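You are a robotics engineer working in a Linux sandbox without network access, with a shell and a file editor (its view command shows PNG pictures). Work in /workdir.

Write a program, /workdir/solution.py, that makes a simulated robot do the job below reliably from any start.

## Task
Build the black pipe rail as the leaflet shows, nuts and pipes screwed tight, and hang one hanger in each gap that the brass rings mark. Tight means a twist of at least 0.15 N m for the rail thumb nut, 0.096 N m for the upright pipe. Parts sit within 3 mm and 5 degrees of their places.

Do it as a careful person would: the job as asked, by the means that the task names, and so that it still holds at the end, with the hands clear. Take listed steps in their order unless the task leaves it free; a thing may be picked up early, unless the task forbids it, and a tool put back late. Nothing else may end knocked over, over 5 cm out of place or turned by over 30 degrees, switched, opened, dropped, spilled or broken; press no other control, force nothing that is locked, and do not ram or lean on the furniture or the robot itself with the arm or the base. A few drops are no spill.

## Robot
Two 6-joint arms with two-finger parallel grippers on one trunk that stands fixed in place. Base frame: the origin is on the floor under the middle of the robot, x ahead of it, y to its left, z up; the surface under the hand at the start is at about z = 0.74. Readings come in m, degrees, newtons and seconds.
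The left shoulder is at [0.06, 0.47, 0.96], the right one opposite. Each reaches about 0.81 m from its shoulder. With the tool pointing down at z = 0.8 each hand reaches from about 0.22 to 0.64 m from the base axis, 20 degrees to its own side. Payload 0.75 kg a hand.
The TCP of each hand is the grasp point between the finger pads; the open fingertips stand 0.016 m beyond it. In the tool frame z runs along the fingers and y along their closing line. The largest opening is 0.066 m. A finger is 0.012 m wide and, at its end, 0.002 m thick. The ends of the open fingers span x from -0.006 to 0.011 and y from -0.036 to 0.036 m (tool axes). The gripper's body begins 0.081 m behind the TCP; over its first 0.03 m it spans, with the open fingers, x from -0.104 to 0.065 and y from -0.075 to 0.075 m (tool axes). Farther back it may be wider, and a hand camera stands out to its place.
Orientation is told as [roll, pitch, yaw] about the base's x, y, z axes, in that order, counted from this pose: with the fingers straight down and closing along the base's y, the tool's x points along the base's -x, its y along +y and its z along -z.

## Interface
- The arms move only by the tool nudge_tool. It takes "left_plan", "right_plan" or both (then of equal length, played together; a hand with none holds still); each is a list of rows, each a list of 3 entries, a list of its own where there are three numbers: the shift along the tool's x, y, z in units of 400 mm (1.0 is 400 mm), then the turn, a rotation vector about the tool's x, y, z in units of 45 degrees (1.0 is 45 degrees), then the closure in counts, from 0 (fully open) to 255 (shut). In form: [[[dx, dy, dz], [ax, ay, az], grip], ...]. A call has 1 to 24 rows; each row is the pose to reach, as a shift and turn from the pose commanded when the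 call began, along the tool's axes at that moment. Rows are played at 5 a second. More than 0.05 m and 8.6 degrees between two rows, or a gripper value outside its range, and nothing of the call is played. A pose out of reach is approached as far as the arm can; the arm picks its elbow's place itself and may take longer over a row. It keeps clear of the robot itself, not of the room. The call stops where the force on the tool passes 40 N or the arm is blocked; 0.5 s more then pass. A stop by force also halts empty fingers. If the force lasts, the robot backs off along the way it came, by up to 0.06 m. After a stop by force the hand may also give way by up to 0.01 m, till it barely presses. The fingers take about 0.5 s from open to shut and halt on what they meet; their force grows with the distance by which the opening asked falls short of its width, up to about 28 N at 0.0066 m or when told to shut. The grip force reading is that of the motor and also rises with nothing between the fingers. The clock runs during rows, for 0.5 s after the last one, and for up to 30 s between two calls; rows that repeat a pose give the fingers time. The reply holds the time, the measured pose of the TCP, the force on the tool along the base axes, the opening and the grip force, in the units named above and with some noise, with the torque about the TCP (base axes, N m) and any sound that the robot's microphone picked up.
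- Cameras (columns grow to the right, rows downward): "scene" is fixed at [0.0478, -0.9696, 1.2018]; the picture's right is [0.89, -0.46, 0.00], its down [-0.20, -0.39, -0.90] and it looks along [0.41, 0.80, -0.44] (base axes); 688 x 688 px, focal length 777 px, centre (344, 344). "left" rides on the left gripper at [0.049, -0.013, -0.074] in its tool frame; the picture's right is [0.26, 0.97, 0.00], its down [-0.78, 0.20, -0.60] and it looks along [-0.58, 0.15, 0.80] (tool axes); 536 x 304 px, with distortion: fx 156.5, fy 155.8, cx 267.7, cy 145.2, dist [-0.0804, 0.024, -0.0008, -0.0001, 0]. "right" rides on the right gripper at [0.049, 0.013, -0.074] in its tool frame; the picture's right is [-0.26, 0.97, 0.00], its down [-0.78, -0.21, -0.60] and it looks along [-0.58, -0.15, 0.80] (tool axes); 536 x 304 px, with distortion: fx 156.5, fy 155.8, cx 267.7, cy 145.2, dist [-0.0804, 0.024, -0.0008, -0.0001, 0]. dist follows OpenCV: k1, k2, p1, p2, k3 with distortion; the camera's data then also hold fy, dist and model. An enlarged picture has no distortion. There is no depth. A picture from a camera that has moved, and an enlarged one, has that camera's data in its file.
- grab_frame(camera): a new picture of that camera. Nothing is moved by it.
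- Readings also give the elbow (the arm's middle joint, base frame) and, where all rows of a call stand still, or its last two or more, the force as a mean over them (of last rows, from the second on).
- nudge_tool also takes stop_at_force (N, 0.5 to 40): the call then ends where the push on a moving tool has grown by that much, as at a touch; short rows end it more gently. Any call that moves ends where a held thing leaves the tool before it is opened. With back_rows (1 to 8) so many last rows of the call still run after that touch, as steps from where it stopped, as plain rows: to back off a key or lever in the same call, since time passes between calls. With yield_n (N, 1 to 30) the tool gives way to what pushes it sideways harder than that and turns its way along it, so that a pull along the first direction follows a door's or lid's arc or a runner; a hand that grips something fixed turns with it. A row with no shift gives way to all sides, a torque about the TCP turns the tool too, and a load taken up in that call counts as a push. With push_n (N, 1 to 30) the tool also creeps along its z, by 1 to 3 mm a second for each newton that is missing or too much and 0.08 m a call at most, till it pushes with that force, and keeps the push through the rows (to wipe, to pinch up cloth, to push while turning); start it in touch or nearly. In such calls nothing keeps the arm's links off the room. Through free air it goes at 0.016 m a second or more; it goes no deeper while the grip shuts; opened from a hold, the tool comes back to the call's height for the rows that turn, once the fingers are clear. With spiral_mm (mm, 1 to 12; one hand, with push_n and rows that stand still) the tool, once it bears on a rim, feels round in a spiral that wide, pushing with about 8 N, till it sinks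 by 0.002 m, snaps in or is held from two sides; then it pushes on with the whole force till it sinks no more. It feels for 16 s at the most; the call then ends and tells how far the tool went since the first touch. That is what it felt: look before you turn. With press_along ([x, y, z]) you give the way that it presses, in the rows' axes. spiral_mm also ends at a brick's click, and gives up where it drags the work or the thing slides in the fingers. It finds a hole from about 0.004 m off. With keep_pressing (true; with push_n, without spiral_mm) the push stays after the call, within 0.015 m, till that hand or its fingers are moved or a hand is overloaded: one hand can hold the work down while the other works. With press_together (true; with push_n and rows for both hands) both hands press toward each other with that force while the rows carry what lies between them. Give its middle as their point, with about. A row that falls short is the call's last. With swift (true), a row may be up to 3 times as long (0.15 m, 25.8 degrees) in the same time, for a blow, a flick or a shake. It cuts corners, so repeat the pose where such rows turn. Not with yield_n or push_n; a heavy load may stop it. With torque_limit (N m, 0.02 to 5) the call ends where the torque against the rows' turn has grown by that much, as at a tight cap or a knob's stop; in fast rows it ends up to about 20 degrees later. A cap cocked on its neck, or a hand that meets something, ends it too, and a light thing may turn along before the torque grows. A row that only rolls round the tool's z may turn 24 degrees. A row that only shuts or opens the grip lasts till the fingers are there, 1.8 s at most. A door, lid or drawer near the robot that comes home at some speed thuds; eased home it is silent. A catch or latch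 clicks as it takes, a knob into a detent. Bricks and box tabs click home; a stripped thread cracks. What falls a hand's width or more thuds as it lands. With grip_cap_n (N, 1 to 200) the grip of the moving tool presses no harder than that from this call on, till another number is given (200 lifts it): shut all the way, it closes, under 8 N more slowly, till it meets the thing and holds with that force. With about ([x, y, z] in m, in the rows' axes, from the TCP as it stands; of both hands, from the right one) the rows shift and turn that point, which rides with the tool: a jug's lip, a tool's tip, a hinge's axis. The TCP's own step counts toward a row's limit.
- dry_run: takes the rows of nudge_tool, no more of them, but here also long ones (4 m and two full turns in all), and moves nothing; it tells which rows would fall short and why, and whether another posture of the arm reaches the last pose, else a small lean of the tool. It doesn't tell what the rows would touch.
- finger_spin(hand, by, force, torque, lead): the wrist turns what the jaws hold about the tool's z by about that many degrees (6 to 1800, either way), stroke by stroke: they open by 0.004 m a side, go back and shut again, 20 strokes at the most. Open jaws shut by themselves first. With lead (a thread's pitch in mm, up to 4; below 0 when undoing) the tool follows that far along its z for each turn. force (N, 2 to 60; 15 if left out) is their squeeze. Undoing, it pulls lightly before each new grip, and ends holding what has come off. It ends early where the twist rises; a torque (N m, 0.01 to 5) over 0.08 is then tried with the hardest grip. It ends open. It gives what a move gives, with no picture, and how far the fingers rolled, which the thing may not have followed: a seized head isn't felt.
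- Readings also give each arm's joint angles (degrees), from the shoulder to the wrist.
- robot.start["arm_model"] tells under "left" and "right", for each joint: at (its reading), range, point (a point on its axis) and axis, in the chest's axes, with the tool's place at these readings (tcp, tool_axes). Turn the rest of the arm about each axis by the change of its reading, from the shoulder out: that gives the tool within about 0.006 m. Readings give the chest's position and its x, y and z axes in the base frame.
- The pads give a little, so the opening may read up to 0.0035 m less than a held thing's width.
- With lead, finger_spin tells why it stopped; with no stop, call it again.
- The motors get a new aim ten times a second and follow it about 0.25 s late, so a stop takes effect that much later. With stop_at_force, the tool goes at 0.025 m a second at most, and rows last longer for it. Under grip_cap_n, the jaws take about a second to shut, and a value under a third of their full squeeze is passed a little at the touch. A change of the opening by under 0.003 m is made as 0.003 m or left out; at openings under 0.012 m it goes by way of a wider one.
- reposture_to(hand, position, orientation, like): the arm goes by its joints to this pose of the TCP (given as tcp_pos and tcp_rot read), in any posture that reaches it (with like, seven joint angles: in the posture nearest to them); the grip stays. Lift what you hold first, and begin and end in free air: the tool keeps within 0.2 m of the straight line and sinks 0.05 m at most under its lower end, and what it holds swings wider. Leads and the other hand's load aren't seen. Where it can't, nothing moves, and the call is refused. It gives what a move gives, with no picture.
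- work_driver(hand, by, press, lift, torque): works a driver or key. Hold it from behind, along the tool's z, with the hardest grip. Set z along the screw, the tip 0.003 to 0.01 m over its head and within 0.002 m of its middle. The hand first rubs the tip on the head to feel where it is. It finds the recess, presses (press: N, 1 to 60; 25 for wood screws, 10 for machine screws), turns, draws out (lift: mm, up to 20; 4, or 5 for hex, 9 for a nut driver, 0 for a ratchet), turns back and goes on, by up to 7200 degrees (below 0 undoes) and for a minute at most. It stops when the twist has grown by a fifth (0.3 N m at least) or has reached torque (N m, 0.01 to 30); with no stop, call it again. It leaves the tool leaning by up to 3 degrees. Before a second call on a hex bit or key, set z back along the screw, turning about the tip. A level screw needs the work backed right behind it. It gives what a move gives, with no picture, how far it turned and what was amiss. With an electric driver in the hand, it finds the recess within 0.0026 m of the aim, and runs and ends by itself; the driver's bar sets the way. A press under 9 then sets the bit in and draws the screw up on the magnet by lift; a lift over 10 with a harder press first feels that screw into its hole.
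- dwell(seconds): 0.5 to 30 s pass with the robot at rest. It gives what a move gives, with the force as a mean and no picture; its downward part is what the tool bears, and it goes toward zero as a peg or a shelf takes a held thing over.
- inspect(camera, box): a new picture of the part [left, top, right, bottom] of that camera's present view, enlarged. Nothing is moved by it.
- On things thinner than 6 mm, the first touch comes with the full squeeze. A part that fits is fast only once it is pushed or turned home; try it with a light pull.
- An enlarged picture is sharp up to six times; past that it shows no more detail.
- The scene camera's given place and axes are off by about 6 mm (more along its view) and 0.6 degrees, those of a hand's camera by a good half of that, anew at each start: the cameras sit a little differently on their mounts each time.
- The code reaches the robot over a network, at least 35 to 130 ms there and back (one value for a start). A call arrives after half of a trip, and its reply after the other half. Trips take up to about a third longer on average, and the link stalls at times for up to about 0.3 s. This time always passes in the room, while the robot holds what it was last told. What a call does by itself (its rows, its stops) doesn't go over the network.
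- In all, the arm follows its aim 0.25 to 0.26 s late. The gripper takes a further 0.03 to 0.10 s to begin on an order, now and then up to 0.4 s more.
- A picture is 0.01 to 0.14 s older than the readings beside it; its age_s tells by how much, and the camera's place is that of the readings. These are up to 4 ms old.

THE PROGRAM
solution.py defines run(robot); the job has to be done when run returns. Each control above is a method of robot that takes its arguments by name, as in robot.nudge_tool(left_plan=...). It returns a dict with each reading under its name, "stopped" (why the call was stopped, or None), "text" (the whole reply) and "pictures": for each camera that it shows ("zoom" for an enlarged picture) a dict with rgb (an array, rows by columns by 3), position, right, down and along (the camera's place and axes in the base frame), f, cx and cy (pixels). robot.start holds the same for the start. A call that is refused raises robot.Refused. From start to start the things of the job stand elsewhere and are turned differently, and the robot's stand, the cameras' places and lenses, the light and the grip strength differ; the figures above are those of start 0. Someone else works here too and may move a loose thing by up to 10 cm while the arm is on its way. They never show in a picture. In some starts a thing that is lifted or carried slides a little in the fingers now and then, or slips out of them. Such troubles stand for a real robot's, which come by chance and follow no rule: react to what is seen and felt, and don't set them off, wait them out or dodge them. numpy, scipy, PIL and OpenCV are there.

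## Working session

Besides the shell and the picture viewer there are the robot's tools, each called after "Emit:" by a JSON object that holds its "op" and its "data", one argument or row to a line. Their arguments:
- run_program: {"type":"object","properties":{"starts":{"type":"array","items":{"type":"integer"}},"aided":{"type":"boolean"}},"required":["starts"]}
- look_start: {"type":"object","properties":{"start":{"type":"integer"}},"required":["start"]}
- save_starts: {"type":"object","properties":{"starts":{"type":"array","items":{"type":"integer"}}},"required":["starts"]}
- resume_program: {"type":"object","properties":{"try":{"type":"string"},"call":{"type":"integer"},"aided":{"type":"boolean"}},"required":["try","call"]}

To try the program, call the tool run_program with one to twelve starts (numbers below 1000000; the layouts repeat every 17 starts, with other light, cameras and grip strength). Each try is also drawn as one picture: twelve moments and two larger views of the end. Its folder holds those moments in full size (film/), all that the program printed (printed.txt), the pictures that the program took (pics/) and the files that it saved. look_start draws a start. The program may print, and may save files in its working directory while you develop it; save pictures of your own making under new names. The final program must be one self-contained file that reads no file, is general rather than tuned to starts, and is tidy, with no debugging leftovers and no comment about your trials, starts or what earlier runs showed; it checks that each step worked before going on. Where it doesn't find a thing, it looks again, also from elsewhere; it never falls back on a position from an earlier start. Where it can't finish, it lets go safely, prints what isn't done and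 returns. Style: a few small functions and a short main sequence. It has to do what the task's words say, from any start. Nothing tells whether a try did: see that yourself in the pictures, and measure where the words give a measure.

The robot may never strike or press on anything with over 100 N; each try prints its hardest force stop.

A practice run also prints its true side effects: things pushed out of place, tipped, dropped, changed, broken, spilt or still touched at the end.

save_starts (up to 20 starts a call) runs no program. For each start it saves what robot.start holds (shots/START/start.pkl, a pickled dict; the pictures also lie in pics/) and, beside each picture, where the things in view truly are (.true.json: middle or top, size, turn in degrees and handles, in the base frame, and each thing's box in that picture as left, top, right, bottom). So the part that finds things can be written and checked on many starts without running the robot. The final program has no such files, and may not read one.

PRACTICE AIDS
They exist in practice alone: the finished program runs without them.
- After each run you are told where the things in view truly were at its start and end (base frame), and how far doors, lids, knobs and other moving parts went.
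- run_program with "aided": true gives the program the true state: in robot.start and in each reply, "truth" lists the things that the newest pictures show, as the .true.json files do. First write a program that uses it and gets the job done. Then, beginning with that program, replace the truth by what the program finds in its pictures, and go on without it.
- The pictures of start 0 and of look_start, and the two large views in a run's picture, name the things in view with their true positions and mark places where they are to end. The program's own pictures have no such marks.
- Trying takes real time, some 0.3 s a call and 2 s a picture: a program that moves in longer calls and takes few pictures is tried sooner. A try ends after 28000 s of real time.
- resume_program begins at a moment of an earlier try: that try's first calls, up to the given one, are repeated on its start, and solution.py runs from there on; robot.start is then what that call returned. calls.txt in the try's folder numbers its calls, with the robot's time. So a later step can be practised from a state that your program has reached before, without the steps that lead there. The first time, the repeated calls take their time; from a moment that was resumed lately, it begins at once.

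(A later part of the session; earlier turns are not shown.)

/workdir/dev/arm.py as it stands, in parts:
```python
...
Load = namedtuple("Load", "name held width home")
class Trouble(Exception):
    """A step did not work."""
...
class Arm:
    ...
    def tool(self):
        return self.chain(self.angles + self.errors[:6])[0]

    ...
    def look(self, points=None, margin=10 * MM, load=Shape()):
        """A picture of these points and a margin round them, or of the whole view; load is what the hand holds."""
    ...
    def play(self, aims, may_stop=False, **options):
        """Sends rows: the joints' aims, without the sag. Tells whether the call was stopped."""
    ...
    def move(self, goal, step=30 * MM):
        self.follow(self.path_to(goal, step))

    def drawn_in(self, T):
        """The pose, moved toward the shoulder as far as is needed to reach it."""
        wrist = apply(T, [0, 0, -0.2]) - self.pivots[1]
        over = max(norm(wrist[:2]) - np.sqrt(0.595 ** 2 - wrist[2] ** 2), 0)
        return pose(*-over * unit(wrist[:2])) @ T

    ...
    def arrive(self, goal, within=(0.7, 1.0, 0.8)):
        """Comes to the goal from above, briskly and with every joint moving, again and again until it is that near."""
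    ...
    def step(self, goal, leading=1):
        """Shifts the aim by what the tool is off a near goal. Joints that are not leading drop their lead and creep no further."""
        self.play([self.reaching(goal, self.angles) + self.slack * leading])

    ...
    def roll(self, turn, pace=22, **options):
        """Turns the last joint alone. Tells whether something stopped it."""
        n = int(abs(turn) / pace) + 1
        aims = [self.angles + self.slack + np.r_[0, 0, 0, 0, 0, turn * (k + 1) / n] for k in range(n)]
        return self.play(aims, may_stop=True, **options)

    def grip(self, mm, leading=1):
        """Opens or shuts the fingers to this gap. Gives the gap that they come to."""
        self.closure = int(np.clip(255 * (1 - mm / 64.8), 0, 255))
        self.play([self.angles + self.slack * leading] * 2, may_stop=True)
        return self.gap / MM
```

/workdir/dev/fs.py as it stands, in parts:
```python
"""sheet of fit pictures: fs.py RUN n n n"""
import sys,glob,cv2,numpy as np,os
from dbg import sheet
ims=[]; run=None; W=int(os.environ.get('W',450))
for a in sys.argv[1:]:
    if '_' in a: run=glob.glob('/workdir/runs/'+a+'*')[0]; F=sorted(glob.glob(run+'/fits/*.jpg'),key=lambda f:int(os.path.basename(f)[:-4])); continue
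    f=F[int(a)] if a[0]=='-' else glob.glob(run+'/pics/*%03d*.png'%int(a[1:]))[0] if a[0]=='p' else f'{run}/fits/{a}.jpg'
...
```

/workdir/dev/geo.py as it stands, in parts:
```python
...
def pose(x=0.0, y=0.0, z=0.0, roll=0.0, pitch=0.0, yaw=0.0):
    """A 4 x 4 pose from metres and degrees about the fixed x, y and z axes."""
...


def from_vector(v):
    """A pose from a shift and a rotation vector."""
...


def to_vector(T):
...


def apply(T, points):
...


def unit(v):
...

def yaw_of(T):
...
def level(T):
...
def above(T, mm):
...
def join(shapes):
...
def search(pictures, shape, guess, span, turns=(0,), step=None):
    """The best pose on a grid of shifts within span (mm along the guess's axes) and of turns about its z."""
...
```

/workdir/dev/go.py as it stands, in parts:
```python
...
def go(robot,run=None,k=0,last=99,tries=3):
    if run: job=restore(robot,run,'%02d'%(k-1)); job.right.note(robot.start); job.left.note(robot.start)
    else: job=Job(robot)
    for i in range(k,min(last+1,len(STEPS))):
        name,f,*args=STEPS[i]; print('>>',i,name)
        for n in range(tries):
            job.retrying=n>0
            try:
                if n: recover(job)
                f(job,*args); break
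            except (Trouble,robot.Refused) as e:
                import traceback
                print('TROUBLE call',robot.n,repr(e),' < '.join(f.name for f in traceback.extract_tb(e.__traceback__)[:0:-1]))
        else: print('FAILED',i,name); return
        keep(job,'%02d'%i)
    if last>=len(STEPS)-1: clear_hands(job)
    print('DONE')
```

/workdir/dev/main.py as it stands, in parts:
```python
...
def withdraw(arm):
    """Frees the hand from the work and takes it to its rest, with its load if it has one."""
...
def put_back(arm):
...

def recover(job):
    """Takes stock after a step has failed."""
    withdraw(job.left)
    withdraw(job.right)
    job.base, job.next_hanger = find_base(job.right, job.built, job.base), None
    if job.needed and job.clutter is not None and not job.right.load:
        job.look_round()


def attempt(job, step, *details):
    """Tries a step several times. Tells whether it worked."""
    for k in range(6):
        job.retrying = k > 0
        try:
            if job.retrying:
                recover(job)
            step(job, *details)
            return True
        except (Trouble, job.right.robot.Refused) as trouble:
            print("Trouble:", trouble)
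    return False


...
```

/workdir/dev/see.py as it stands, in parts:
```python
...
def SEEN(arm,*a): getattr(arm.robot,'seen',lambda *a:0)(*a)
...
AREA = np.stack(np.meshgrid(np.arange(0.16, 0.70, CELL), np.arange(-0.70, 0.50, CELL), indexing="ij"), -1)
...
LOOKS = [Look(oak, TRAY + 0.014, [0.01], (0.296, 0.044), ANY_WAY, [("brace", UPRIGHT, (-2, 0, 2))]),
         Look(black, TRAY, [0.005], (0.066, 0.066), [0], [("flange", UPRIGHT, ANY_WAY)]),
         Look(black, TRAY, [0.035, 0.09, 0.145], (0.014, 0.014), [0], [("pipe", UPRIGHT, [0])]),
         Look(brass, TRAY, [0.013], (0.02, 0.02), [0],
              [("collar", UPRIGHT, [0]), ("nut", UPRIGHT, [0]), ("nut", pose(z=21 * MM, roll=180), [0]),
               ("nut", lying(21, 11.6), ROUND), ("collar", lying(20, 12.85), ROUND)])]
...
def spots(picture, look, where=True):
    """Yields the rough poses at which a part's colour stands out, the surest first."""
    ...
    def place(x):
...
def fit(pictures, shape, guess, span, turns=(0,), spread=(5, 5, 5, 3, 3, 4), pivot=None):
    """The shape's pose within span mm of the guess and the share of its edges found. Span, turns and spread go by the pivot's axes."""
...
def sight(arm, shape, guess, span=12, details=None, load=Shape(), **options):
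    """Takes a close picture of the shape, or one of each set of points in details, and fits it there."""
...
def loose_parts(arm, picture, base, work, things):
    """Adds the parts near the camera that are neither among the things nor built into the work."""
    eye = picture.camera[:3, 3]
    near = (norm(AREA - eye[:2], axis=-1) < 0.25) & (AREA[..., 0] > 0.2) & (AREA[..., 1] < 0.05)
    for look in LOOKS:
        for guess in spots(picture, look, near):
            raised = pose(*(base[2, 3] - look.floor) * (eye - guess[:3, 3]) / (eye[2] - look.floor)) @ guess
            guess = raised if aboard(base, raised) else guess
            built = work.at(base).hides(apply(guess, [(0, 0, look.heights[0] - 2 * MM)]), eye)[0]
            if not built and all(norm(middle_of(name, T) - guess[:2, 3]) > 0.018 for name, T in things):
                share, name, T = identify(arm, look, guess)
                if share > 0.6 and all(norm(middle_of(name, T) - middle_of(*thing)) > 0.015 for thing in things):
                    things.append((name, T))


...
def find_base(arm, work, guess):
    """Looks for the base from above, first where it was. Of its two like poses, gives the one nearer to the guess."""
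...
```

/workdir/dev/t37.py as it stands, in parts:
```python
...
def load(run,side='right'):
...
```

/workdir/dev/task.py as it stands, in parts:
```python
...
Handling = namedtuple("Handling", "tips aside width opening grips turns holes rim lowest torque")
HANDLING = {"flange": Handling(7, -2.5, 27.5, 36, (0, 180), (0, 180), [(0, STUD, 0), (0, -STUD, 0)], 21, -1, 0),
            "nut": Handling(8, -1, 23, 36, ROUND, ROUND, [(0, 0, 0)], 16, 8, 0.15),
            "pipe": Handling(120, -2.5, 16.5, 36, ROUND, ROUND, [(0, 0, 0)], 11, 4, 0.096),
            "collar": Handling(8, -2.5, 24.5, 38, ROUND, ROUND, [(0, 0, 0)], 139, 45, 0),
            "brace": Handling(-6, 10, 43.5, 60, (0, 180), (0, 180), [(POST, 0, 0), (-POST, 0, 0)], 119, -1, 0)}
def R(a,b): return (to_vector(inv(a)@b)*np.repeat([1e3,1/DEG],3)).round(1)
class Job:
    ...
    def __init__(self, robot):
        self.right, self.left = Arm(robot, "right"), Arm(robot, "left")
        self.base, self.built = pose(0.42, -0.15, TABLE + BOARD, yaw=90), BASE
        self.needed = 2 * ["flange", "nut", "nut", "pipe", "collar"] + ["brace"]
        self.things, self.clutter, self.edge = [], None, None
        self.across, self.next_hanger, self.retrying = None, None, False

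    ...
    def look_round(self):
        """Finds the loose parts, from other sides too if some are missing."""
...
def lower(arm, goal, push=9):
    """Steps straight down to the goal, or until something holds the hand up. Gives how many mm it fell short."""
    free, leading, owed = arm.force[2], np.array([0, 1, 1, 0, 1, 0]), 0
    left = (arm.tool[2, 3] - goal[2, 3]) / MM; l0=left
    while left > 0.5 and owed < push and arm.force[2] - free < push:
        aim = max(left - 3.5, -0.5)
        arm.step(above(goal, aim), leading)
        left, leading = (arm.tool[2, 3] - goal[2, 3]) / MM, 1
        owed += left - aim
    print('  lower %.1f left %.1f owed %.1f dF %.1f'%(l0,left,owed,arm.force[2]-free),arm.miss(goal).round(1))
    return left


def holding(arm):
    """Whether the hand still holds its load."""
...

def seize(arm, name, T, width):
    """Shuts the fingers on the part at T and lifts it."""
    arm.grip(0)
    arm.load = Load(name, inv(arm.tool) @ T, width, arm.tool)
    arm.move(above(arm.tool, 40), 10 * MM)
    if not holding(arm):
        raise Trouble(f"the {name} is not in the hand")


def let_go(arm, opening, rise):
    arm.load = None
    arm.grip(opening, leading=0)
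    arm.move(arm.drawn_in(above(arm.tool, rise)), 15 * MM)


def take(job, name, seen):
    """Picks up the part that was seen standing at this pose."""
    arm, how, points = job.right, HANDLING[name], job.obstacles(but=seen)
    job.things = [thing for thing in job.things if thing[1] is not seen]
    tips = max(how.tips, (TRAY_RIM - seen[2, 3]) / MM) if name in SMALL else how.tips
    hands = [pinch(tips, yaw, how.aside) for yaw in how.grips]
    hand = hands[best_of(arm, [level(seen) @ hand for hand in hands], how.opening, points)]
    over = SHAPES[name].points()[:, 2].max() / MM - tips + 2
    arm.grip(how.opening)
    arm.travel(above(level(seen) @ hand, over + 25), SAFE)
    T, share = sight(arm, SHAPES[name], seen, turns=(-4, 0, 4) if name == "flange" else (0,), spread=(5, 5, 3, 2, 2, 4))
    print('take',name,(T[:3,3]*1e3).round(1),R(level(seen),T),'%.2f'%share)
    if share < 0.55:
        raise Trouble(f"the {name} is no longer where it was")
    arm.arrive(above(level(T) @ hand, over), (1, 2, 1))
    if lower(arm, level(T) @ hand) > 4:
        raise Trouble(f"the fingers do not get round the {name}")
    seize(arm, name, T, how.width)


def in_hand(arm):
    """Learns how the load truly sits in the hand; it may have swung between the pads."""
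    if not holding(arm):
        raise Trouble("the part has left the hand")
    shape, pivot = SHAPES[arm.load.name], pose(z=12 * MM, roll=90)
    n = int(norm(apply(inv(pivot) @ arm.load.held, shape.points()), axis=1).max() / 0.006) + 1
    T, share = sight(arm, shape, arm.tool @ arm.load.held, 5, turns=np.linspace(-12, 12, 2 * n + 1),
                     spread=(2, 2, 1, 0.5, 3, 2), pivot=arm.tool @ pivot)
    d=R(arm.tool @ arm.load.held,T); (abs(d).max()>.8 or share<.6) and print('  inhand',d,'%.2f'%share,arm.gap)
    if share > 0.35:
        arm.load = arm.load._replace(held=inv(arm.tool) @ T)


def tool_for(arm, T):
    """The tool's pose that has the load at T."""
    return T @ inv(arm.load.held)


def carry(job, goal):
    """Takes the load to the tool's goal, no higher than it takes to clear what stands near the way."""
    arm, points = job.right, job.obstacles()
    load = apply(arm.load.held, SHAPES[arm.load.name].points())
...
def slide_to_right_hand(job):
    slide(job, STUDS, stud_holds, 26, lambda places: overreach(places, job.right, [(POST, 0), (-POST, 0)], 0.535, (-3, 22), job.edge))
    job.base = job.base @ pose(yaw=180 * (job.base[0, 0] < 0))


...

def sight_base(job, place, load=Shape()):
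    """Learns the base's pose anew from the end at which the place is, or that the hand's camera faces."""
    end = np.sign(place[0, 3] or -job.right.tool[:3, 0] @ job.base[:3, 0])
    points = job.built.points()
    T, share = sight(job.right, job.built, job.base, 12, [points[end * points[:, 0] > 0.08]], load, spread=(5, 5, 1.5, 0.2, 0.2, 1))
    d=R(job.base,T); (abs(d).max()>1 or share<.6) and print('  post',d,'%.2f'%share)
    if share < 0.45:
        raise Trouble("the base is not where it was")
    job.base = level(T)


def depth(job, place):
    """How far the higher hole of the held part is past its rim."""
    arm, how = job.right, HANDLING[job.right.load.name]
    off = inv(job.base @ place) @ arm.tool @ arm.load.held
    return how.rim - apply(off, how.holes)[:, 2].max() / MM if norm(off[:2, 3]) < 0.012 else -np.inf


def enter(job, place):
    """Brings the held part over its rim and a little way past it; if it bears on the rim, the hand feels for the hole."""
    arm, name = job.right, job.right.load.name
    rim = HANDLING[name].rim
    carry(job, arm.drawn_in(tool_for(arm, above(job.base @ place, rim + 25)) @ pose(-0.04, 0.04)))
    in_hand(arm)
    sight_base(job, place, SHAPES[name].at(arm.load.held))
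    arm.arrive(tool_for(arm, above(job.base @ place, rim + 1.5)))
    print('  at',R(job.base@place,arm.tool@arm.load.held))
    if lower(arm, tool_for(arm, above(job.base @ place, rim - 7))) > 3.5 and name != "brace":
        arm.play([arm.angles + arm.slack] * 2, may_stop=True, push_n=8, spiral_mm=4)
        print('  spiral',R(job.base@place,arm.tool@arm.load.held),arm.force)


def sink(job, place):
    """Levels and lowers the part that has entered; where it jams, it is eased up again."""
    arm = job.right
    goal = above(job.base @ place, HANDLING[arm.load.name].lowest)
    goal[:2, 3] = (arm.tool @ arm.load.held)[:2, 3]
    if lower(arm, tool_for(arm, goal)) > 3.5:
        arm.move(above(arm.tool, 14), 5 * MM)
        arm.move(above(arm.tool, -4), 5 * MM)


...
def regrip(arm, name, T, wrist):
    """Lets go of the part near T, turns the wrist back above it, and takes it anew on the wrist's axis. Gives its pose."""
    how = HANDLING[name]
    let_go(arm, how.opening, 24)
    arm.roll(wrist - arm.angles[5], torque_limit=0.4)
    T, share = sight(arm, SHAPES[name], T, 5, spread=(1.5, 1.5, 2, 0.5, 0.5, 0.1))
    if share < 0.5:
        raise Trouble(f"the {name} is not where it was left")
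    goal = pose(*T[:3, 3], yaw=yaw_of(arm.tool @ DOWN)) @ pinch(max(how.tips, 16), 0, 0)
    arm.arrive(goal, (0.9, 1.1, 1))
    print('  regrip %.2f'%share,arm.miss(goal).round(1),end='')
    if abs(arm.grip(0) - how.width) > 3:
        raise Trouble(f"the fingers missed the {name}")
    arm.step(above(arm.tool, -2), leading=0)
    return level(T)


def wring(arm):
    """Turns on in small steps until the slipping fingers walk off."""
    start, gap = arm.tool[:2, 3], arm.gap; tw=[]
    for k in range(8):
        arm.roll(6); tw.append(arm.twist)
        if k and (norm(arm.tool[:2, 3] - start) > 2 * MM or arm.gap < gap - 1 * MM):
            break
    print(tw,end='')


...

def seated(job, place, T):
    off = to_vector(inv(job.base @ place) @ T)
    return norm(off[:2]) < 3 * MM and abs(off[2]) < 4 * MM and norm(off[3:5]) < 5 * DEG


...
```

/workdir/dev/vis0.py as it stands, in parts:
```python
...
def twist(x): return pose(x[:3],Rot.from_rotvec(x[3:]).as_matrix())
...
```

View /workdir/tmp/a.png

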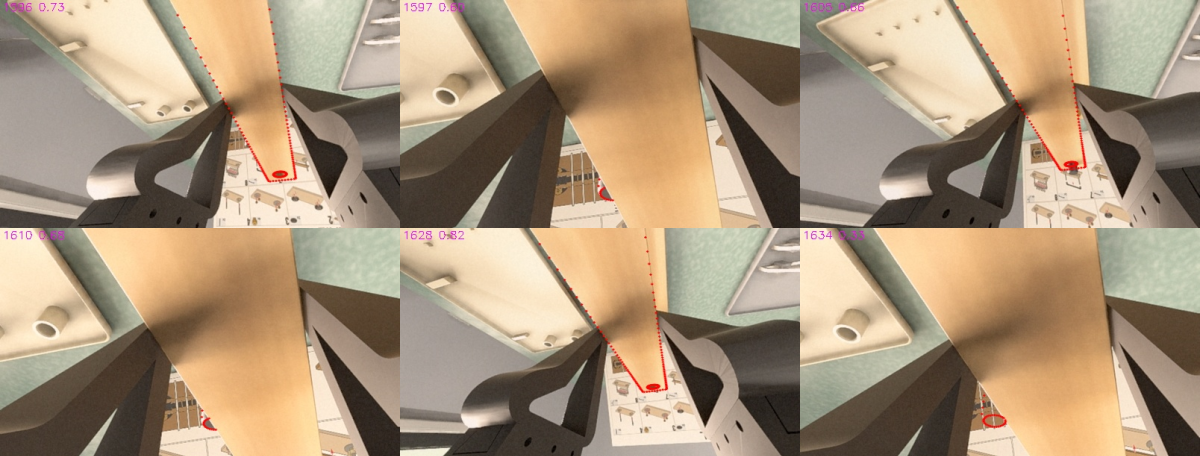

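```bash
cd /workdir/dev; python showlog.py 041_start144 1128 1170 | cut -c1-150; awk '$1>1137 && $1<1170' ../runs/041_start144/fits.txt; W=400 C=3 python fs.py 041_start144 1045 1046 1066 1137 $(awk '$1>1137 && $1<1170 {print $1}' ../runs/041_start144/fits.txt)
```

```text
1128 5 rows -0.4 1.0 -1.0 | 530.7 -193.3 902.8 F 1.2 0.7 1.5 M -0.01 0.1 0.11 g 0.0161 
1129 5 rows -0.1 0.6 -0.0 | 530.9 -192.4 902.5 F 1.9 1.5 1.7 M 0.05 0.11 0.08 g 0.0161 
1130 5 rows 0.2 0.3 -0.1 | 529.6 -191.9 901.1 F 3.0 1.2 2.0 M 0.01 0.11 0.1 g 0.0161 
1131 5 rows -0.1 -0.1 -0.7 | 529.7 -193.4 903.5 F 0.3 0.8 1.1 M 0.02 0.11 0.11 g 0.0161 
1132 5 rows -0.4 0.4 0.3 | 528.7 -191.4 901.4 F 2.3 1.1 1.6 M 0.01 0.11 0.09 g 0.0161 
1133 5 rows -0.3 -0.5 -0.5 | 529.7 -191.9 902.8 F 1.5 1.0 2.3 M -0.03 0.09 0.08 g 0.0161 
1134 1 rows -0.0 -1.8 3.6 | 531.0 -192.4 899.5 F 0.7 0.3 2.0 M 0.01 0.14 -0.04 g 0.0161 
1135 1 rows 0.6 1.1 3.5 | 530.4 -192.3 893.6 F 2.6 2.2 2.6 M 0.02 0.05 -0.11 g 0.0161 
1136 dwell | 530.5 -192.4 893.1 F 5.1 2.4 -1.4 M -0.1 0.03 -0.09 g 0.0161 
1138 2 rows 1.5 -1.7 1.2 | 529.9 -195.6 888.4 F 7.9 4.4 1.4 M -0.09 0.06 -0.02 g 0.0371 
1139 2 rows -1.0 -1.2 -29.7 | 526.9 -197.8 905.6 F -0.3 1.0 -4.9 M 0.01 -0.09 -0.09 g 0.0371 
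1140 8 rows 0.2 -0.0 -0.0 | 528.2 -197.0 910.5 F -0.6 0.1 -3.0 M 0.08 -0.05 -0.08 g 0.0371 
1141 dwell | 528.5 -196.9 911.0 F 5.2 3.0 -0.5 M 0.05 0.1 -0.12 g 0.0371 
1143 2 rows 8.2 14.8 -13.8 | 535.9 -202.6 934.0 F -15.0 -5.5 -3.1 M 0.01 -0.09 -0.14 g 0.0374 
1144 6 rows -8.7 -17.7 35.1 | 533.7 -198.6 905.2 F 1.5 0.7 3.9 M -0.14 0.01 0.06 g 0.0371 
1145 5 rows 0.5 -6.1 -2.9 | 532.1 -190.7 907.6 F 2.4 0.2 2.6 M -0.1 0.01 0.1 g 0.0371 
1146 5 rows -0.1 1.0 -0.2 | 531.3 -194.2 905.5 F 3.8 2.0 2.4 M -0.12 0.03 0.1 g 0.0371 
1147 5 rows 0.7 -0.5 -1.0 | 532.4 -192.8 908.1 F 2.5 0.9 3.6 M -0.12 0.01 0.15 g 0.0371 
1148 2 rows 0.0 0.0 0.0 | 532.0 -192.6 907.8 F -4.6 -3.4 2.5 M 0.22 -0.04 0.09 g 0.0161 
1149 1 rows 0.7 5.2 -3.0 | 532.0 -192.6 907.8 F -3.6 -1.6 1.2 M 0.08 -0.1 -0.1 g 0.0161 
1150 22 rows 0.1 0.1 -0.0 | 532.4 -193.2 906.8 F 5.6 4.2 3.1 M -0.02 0.02 0.1 g 0.0161 
1151 2 rows -0.6 0.2 -1.0 | 531.4 -193.8 905.8 F -1.9 0.0 -0.5 M 0.01 -0.11 0.09 g 0.0371 
1152 2 rows -0.2 1.3 -32.5 | 530.3 -195.0 924.7 F -0.4 0.8 -4.0 M 0.01 -0.08 -0.12 g 0.0371 
1153 13 rows 0.1 -0.1 0.0 | 530.5 -195.9 930.0 F 3.6 2.2 -2.1 M -0.01 0.05 -0.12 g 0.0371 
1154 dwell | 530.9 -195.7 930.3 F 5.0 3.1 -2.5 M -0.04 0.08 -0.13 g 0.0371 
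1156 1 rows 7.5 13.6 -9.7 | 536.8 -202.6 934.2 F 3.5 4.4 -4.9 M 0.08 0.11 -0.12 g 0.0374 
1157 5 rows -12.5 -17.2 48.7 | 533.3 -195.6 906.6 F 1.9 1.0 2.8 M -0.1 -0.01 0.14 g 0.0371 
1158 5 rows 0.1 -2.8 -0.8 | 532.9 -192.8 906.8 F 1.2 0.1 3.0 M -0.08 -0.03 0.1 g 0.0371 
1159 2 rows 0.0 -0.0 0.0 | 532.7 -192.5 906.4 F -1.0 -0.9 5.8 M 0.07 0.18 0.12 g 0.016 
1160 1 rows 2.8 3.9 -5.7 | 533.0 -192.5 906.3 F 8.8 5.4 6.9 M -0.1 0.28 -0.07 g 0.0161 
1161 22 rows 0.1 0.1 -0.0 | 532.2 -192.3 905.2 F 2.0 1.5 0.9 M 0.02 -0.15 0.12 g 0.0161 
1162 2 rows 0.3 -0.6 -0.8 | 532.0 -192.4 903.3 F 8.7 5.7 -0.4 M 0.02 0.05 -0.1 g 0.0371 
1163 2 rows 0.2 1.9 -31.6 | 530.0 -194.3 923.4 F 0.7 0.7 -4.7 M 0.01 -0.1 -0.04 g 0.0371 
1164 13 rows 0.1 -0.1 0.0 | 532.5 -192.6 931.2 F 2.2 1.3 -1.4 M 0.07 -0.03 -0.09 g 0.0371 
1165 dwell | 532.7 -192.6 931.3 F 4.0 2.8 0.1 M 0.05 0.09 -0.13 g 0.0371 
1167 1 rows 5.7 15.2 -10.9 | 541.4 -205.3 937.0 F 8.4 4.6 -2.3 M 0.06 0.1 -0.09 g 0.0371 
1168 5 rows -11.3 -17.8 49.1 | 541.8 -204.7 935.3 F 3.6 -3.2 27.8 M 0.13 0.41 0.28 g 0.0358 
1169 6 rows -7.7 -13.6 28.3 | 542.4 -204.7 935.8 F -7.7 -5.6 -1.4 M 0.03 -0.09 0.06 g 0.0371 stopped in row 6 (right hand): the force on the to
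1170 nudge_tool | 541.6 -204.3 935.7 F -5.9 -3.6 -0.7 M -0.01 -0.1 -0.04 g 0.0341 
1142 52 [ 529.  -195.1  771.3] 0.86
1155 52 [ 529.2 -195.4  770.7] 0.84
1166 52 [ 529.6 -195.4  769.7] 0.79
```

View /workdir/tmp/a.png

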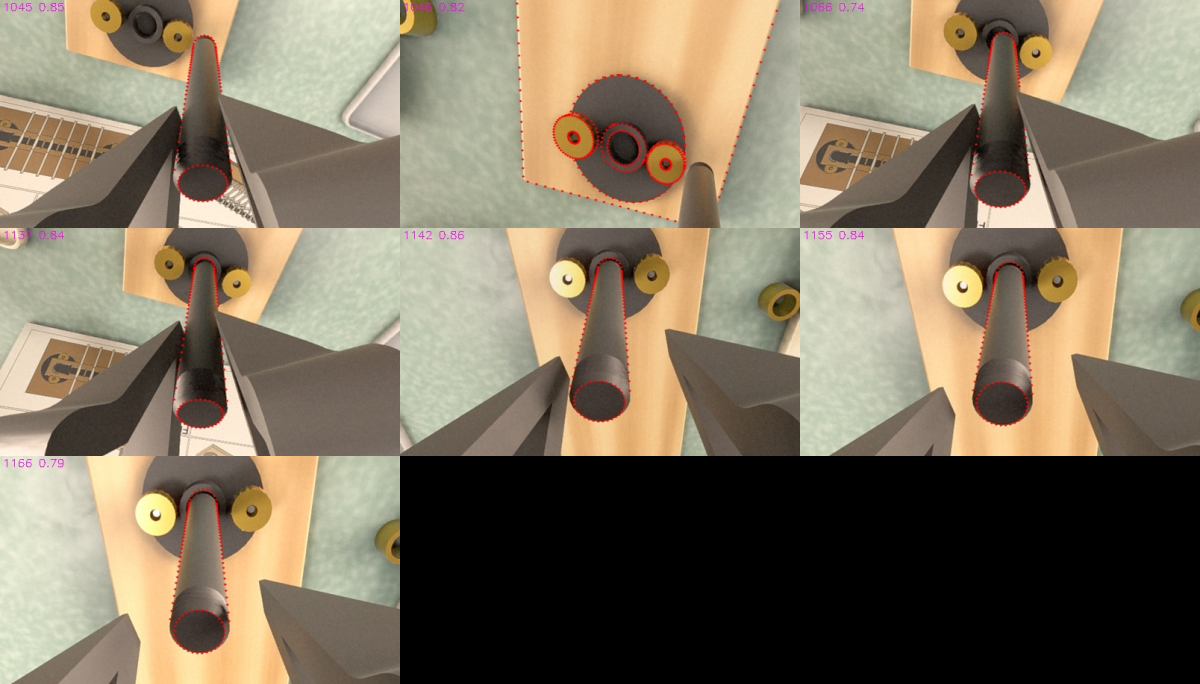

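```bash
cd /workdir; ls runs/041_start144/film | head -20; python - <<'E'
import cv2,glob
F=sorted(glob.glob('/workdir/runs/041_start144/film/*'))
ims=[cv2.imread(f) for f in F[-2:]]
ims=[cv2.resize(i,None,fx=520/i.shape[0],fy=520/i.shape[0],interpolation=cv2.INTER_AREA) for i in ims]
cv2.imwrite('/workdir/tmp/a.png',cv2.hconcat(ims))
E
```

```text
00_0s.png
01_50s.png
02_126s.png
03_198s.png
04_305s.png
05_487s.png
06_751s.png
07_933s.png
08_1156s.png
09_1422s.png
10_1944s.png
11_2238s.png
```

View /workdir/tmp/a.png

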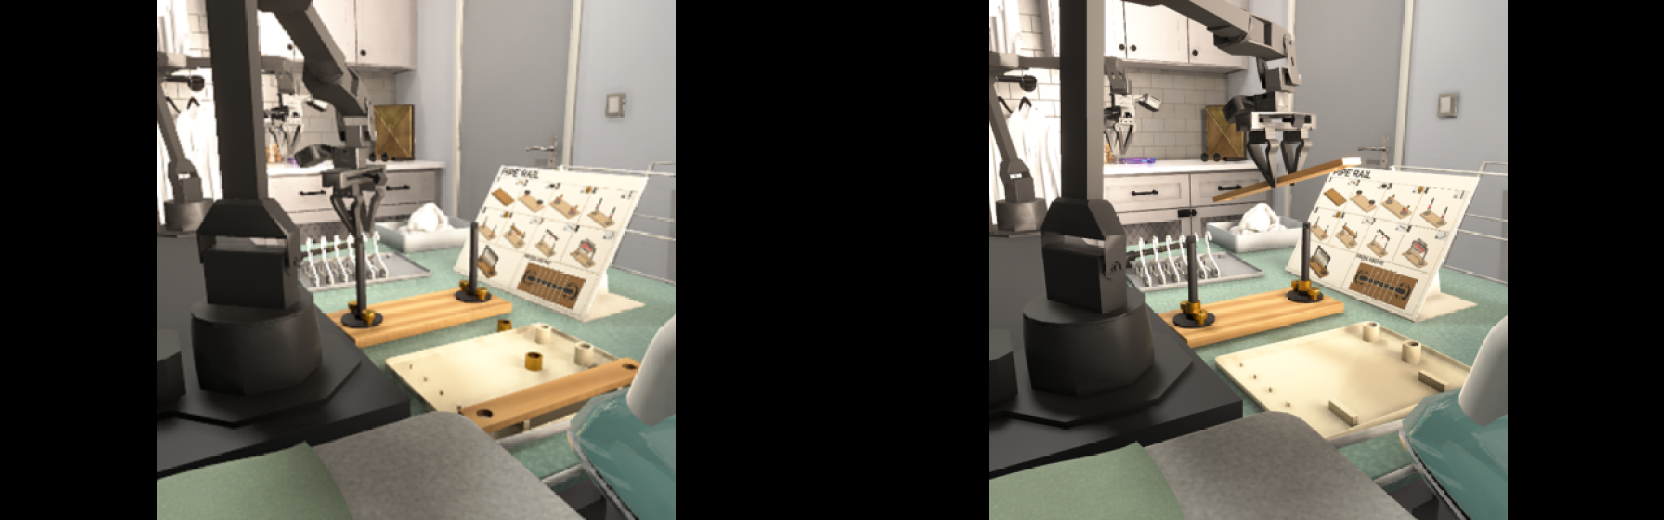

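```bash
cd /workdir; python - <<'E'
p='/workdir/dev/task.py'; s=open(p).read()
def sub(a,b,new):
    global s
    i=s.index(a); j=s.index(b,i); s=s[:i]+new+s[j:]
def rep(a,b):
    global s
    assert a in s,a
    s=s.replace(a,b)
rep("Handling(120, -2.5, 16.5, 36,","Handling(120, -2.5, 16.5, 54,")
rep("owed += left - aim","owed = 0.9 * owed + left - aim")
rep("self.across, self.next_hanger, self.retrying = None, None, False","self.anchor, self.across, self.next_hanger, self.retrying = None, None, None, False")
rep("    job.base = job.base @ pose(yaw=180 * (job.base[0, 0] < 0))","    job.base = job.anchor = job.base @ pose(yaw=180 * (job.base[0, 0] < 0))")
sub("def seize(","def let_go(",'''def seize(arm, name, T, hand, width):
    """Shuts the fingers on the part at T, which they centre, and lifts it. The hand is the tool's intended pose on the part."""
    off = to_vector(inv(T @ hand) @ arm.tool) * (1, 0, 1, 0, 1, 0)
    arm.grip(0)
    arm.load = Load(name, inv(hand @ from_vector(off)), width, arm.tool)
    arm.move(above(arm.tool, 40), 10 * MM)
    if not holding(arm):
        raise Trouble(f"the {name} is not in the hand")


''')
rep("seize(arm, name, T, how.width)","seize(arm, name, level(T), hand, how.width)")
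sub("def in_hand(","def tool_for(",'''def in_hand(arm):
    """Learns how the load truly sits in the hand; it may have slid, swung or turned between the pads."""
    if not holding(arm):
        raise Trouble("the part has left the hand")
    shape = SHAPES[arm.load.name]
    points = apply(arm.load.held, shape.points())
    points = points[points[:, 0] < 0.04]
    far = norm(points, axis=1)
    details = [points] if far.max() < 0.08 else [points[far < 0.05], points[far > far.max() - 0.04]]
    pictures = [arm.look(apply(arm.tool, some), 8 * MM) for some in details]
    turns = np.linspace(-12, 12, 2 * int(far.max() / 0.006) + 1)
    T, share = fit(pictures, shape, arm.tool @ arm.load.held, 6, turns, (2, 2, 1, 0.5, 1, 2), arm.tool @ pose(z=12 * MM, roll=90))
    if arm.load.name == "flange":
        T, share = fit(pictures, shape, T, 0, range(-24, 25, 2), (1, 1, 1, 1, 1, 2))
    for k,p in enumerate(pictures): SEEN(arm,p,shape,T,share,k+1-len(pictures))
    d=R(arm.tool @ arm.load.held,T); (abs(d).max()>.8 or share<.6) and print('  inhand',d,'%.2f'%share,arm.gap)
    if share > 0.35:
        arm.load = arm.load._replace(held=inv(arm.tool) @ T)


''')
sub("def sight_base(","def depth(",'''def picture_of_end(job, screen):
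    """A picture of the end of the work that the right camera faces; the screen, in the tool's frame, hides some of it."""
    arm, points = job.right, job.built.points()
    end = np.sign(apply(inv(job.base) @ arm.tool, (-0.05, 0, 0))[0])
    return arm.look(apply(job.base, points[end * points[:, 0] > 0.08]), 15 * MM, screen)


def refit_base(job, pictures, place):
    """Learns the base's pose anew from pictures taken near the place."""
    for span, turns in (10, (-2, 0, 2)), (35, range(-9, 10, 3)):
        T, share = fit(pictures, job.built, job.base, span, turns, (5, 5, 1.5, 0.2, 0.2, 2), job.base @ place)
        for k,p in enumerate(pictures): SEEN(job.right,p,job.built,T,share,k+1-len(pictures))
        d=R(job.base@place,T@place); (abs(d).max()>1 or share<.6) and print('  post',d,'%.2f'%share)
        if share > 0.55:
            break
    if share < 0.45:
        raise Trouble("the base is not where it was")
    job.base = level(T)


''')
sub("def enter(","def sink(",'''def enter(job, place):
    """Looks at the place from both sides, then brings the held part a little way past the rim; on the rim, it feels for the hole."""
    arm, name = job.right, job.right.load.name
    rim, pictures = HANDLING[name].rim, []
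    for aside in [(-0.06, 0.14), (-0.06, -0.11)] if name == "brace" else [(-0.04, 0.04), (-0.04, -0.06)]:
        view = arm.drawn_in(tool_for(arm, above(job.base @ place, rim + 25)) @ pose(*aside))
        arm.move(view) if pictures else carry(job, view)
        pictures.append(picture_of_end(job, SHAPES[name].at(arm.load.held)))
    in_hand(arm)
    refit_base(job, pictures, place)
    arm.arrive(tool_for(arm, above(job.base @ place, rim + 1.5)))
    print('  at',R(job.base@place,arm.tool@arm.load.held))
    if lower(arm, tool_for(arm, above(job.base @ place, rim - 7))) > 3.5 and name not in ("pipe", "brace"):
        arm.play([arm.angles + arm.slack] * 2, may_stop=True, push_n=8, spiral_mm=4)
        print('  spiral',R(job.base@place,arm.tool@arm.load.held),arm.force)


''')
rep('''    arm.step(above(arm.tool, -2), leading=0)
    return level(T)''','''    return level(T)''')
sub("def wring(","def seated(",'''def wring(arm, steps):
    """Turns on in small steps while the fingers slip, but not till they walk off. Gives the second highest twist."""
    arm.step(above(arm.tool, -1), leading=0)
    start, gap, twists = arm.tool[:2, 3], arm.gap, []
    while len(twists) < 2 or len(twists) < steps and norm(arm.tool[:2, 3] - start) < 2 * MM and arm.gap > gap - 1 * MM:
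        arm.roll(6)
        twists.append(arm.twist)
    print(twists,end='')
    return sorted(twists)[-2]


def screw(job, name, T, place):
    """Turns the part at T in, stroke by stroke, until it takes well over its twist. Nuts are drawn toward where the base should stay."""
    arm, running, peaks, wrist = job.right, [], [], -165
    T[2, 3] = min(T[2, 3], (job.base @ place)[2, 3] + THREAD)
    for _ in range(24):
        T = regrip(arm, name, T, wrist)
        print((inv(job.base@place)@T)[:3,3].round(4)*1e3,end=' ')
        if not peaks:
            drift = (T - job.anchor @ place)[:2, 3] * (name == "nut" and len(running) > 0)
            arm.step(pose(*-unit(drift) * min(norm(drift), 4 * MM), -2 * MM) @ arm.tool, leading=0)
        if peaks or arm.roll(120 - arm.angles[5], 13, torque_limit=0.06):
            peak = wring(arm, 4 if peaks else 6) - np.mean(running + [0.13])
            peaks = peaks + [peak] if peak > 0.05 else []
        else:
            running.append(arm.twist); print('free',arm.twist,end='')
        print()
        if len(peaks) > 3 or len(peaks) > 1 and max(peaks) > 1.3 * HANDLING[name].torque:
            return
        crosswise = arm.angles[5] + yaw_of(inv(job.base) @ arm.tool @ DOWN) - 105
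        wrist = (crosswise + 165) % 180 - 165 if peaks else -165
    raise Trouble(f"the {name} does not get tight")


def part_at(job, name, place):
    """Looks from above for a part on its place. Gives its pose, or None."""
    arm = job.right
    refit_base(job, [picture_of_end(job, SHAPES[name].at(inv(arm.tool) @ job.base @ place))], place)
    T, share = sight(arm, SHAPES[name], job.base @ place, 4, load=job.built.at(inv(arm.tool) @ job.base), spread=(1, 1, 3, 3, 3, 2))
    print(name,R(job.base@place,T),'%.2f'%share,'drift',R(job.anchor,job.base)[[0,1,5]])
    return T if share > 0.45 else None


''')
open(p,'w').write(s)
p='/workdir/dev/left.py'; s=open(p).read()
rep("seize(arm, name, T, width)","seize(arm, name, T, hand, width)")
open(p,'w').write(s)
p='/workdir/dev/main.py'; s=open(p).read()
sub("def recover(","def attempt(",'''def recover(job, afresh):
    """Takes stock after a step has failed; to begin afresh, the hands put their loads back."""
    for arm in job.left, job.right:
        if holding(arm) and afresh:
            put_back(arm)
        withdraw(arm)
    if not job.right.load:
        job.base, job.next_hanger = find_base(job.right, job.built, job.base), None
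        if job.needed and job.clutter is not None:
            job.look_round()


''')
rep("recover(job)\n","recover(job, k > 1)\n")
open(p,'w').write(s)
p='/workdir/dev/go.py'; s=open(p).read()
rep("recover(job)","recover(job,n>1)")
open(p,'w').write(s)
p='/workdir/dev/see.py'; s=open(p).read()
rep("if share > 0.6 and all(","if share > (0.8 if name == \"brace\" else 0.6) and all(")
open(p,'w').write(s)
E
grep -h " 232 " runs/041_start14*/fits.txt | head -12; grep -h " 52 " runs/041_start145/fits.txt; cd dev; python -c "import go"
```

```text
49 232 [378.7 -40.8 761.5] 0.40
50 232 [ 393.  -131.1  761.3] 0.41
55 232 [ 439.8 -147.2  760.6] 0.20
69 232 [ 406.8 -569.9  756.8] 0.96
98 232 [ 427.9 -128.9  760.9] 0.30
99 232 [423.6 -36.8 760.9] 0.55
929 232 [ 381.3 -138.7  758.1] 0.17
930 232 [ 364.4 -244.4  759.5] 0.46
935 232 [ 421.5 -251.5  759. ] 0.20
936 232 [ 422.  -211.9  760.2] 0.18
937 232 [ 418.4 -159.3  759.3] 0.31
945 232 [ 427.  -244.9  760.6] 0.42
51 52 [ 335.5 -297.1  742.3] 0.17
52 52 [ 329.3 -307.5  743.9] 0.15
62 52 [ 499.7 -347.9  743.9] 0.70
63 52 [ 315.2 -321.9  744.1] 0.22
64 52 [ 344.7 -314.5  743.1] 0.23
80 52 [ 361.3 -424.3  744.3] 0.17
81 52 [ 351.3 -470.3  744.1] 0.17
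87 52 [ 501.6 -437.4  744. ] 0.68
88 52 [ 336.5 -411.   743.3] 0.38
89 52 [ 341.1 -380.8  743.6] 0.35
90 52 [ 318.1 -416.3  744.7] 0.33
91 52 [ 315.6 -375.1  743.7] 0.35
92 52 [ 339.3 -411.5  744.2] 0.34
96 52 [ 234.3 -541.5  744.2] 0.72
97 52 [ 341.5 -540.2  744. ] 0.34
98 52 [ 271.5 -541.4  743.9] 0.36
99 52 [ 345.1 -540.2  743.8] 0.34
100 52 [ 335.2 -540.3  743.9] 0.35
112 52 [ 323.3 -189.5  743.7] 0.31
113 52 [ 343.5 -179.8  743.8] 0.31
114 52 [ 377.8 -163.5  743.9] 0.32
```

```bash
cd /workdir/dev; W=330 C=3 python fs.py 041_start145 96 87 92
```

```text
(no output)
```

View /workdir/tmp/a.png

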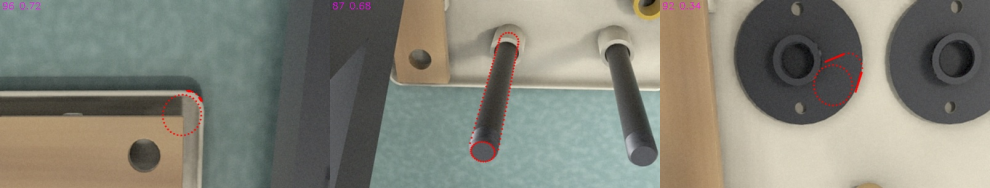

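```bash
cd /workdir; python - <<'E'
p='/workdir/dev/see.py'; s=open(p).read()
a='''    near = (norm(AREA - eye[:2], axis=-1) < 0.25) & (AREA[..., 0] > 0.2) & (AREA[..., 1] < 0.05)
    for look in LOOKS:
        for guess in spots(picture, look, near):'''
b='''    away = norm(AREA - eye[:2], axis=-1)
    near = (away < 0.25) & (AREA[..., 0] > 0.2) & (AREA[..., 1] < 0.05)
    for look in LOOKS:
        for guess in spots(picture, look, near & (away > max(look.heights) / 2)):'''
assert a in s; open(p,'w').write(s.replace(a,b))
E
cat > dev/sum.py <<'E'
"""sum.py RUNPREFIX: one line per start (per step: seconds, e=entries, s=spirals, T=troubles), then the troubles"""
import sys,glob,re
for d in sorted(glob.glob('/workdir/runs/'+sys.argv[1]+'*')):
    L=open(d+'/out.txt').read().split('\n'); o=[]; tr=[]; t0=0; cur=None; drift=''
    for i,l in enumerate(L):
        if l.startswith('>>'): cur=dict(k=l.split()[1],e=0,s=0,T=0,p=0,w=0)
        elif l.startswith('  at '): cur['e']+=1
        elif l.startswith('  spiral'): cur['s']+=1
        elif l.startswith('  pulled'): cur['p']+=1
        elif l.startswith(('TROUBLE','EXC','FAILED')): cur['T']+=1; tr.append('    %s L%d %s'%(cur['k'],i+1,l.replace('Trouble','').replace('TROUBLE call','@')[:170]))
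        elif re.search('thud|crack|out of reach',l): tr.append('    %s L%d %s'%(cur['k'],i+1,l[:150]))
        elif l.startswith('== '):
            t=float(re.search(r't=(\d+)',l)[1]); o.append(cur['k']+':%d'%(t-t0)+''.join(c+str(cur[c]) for c in 'pesT' if cur[c]>(c=='e'))); t0=t
        if 'drift' in l: drift=l.split('drift')[1]
    print(d.split('/')[-1],' '.join(o),'drift',drift,L[-2][:10]); tr and print('\n'.join(tr))
E
python dev/sum.py 041 | cut -c1-150 | head -4
```

```text
041_start144 0:99 1:80p2 2:49 3:48s1 4:254 5:256 6:236 7:389s1T1 8:405e4s3T1 9:167 10:63 11:59 drift  FAILED 12 
    7 L129 @ 912 ('the nut is not where it was left') regrip < screw < fit_part
    8 L172 @ 1169 ('stopped in row 6 (right hand): the force on the tool passed its limit at 51 N (the readings are from after the stop)') play < arri
    12 L242 @ 1634 ('the base is not where it was') sight_base < enter < put < fit_part
```

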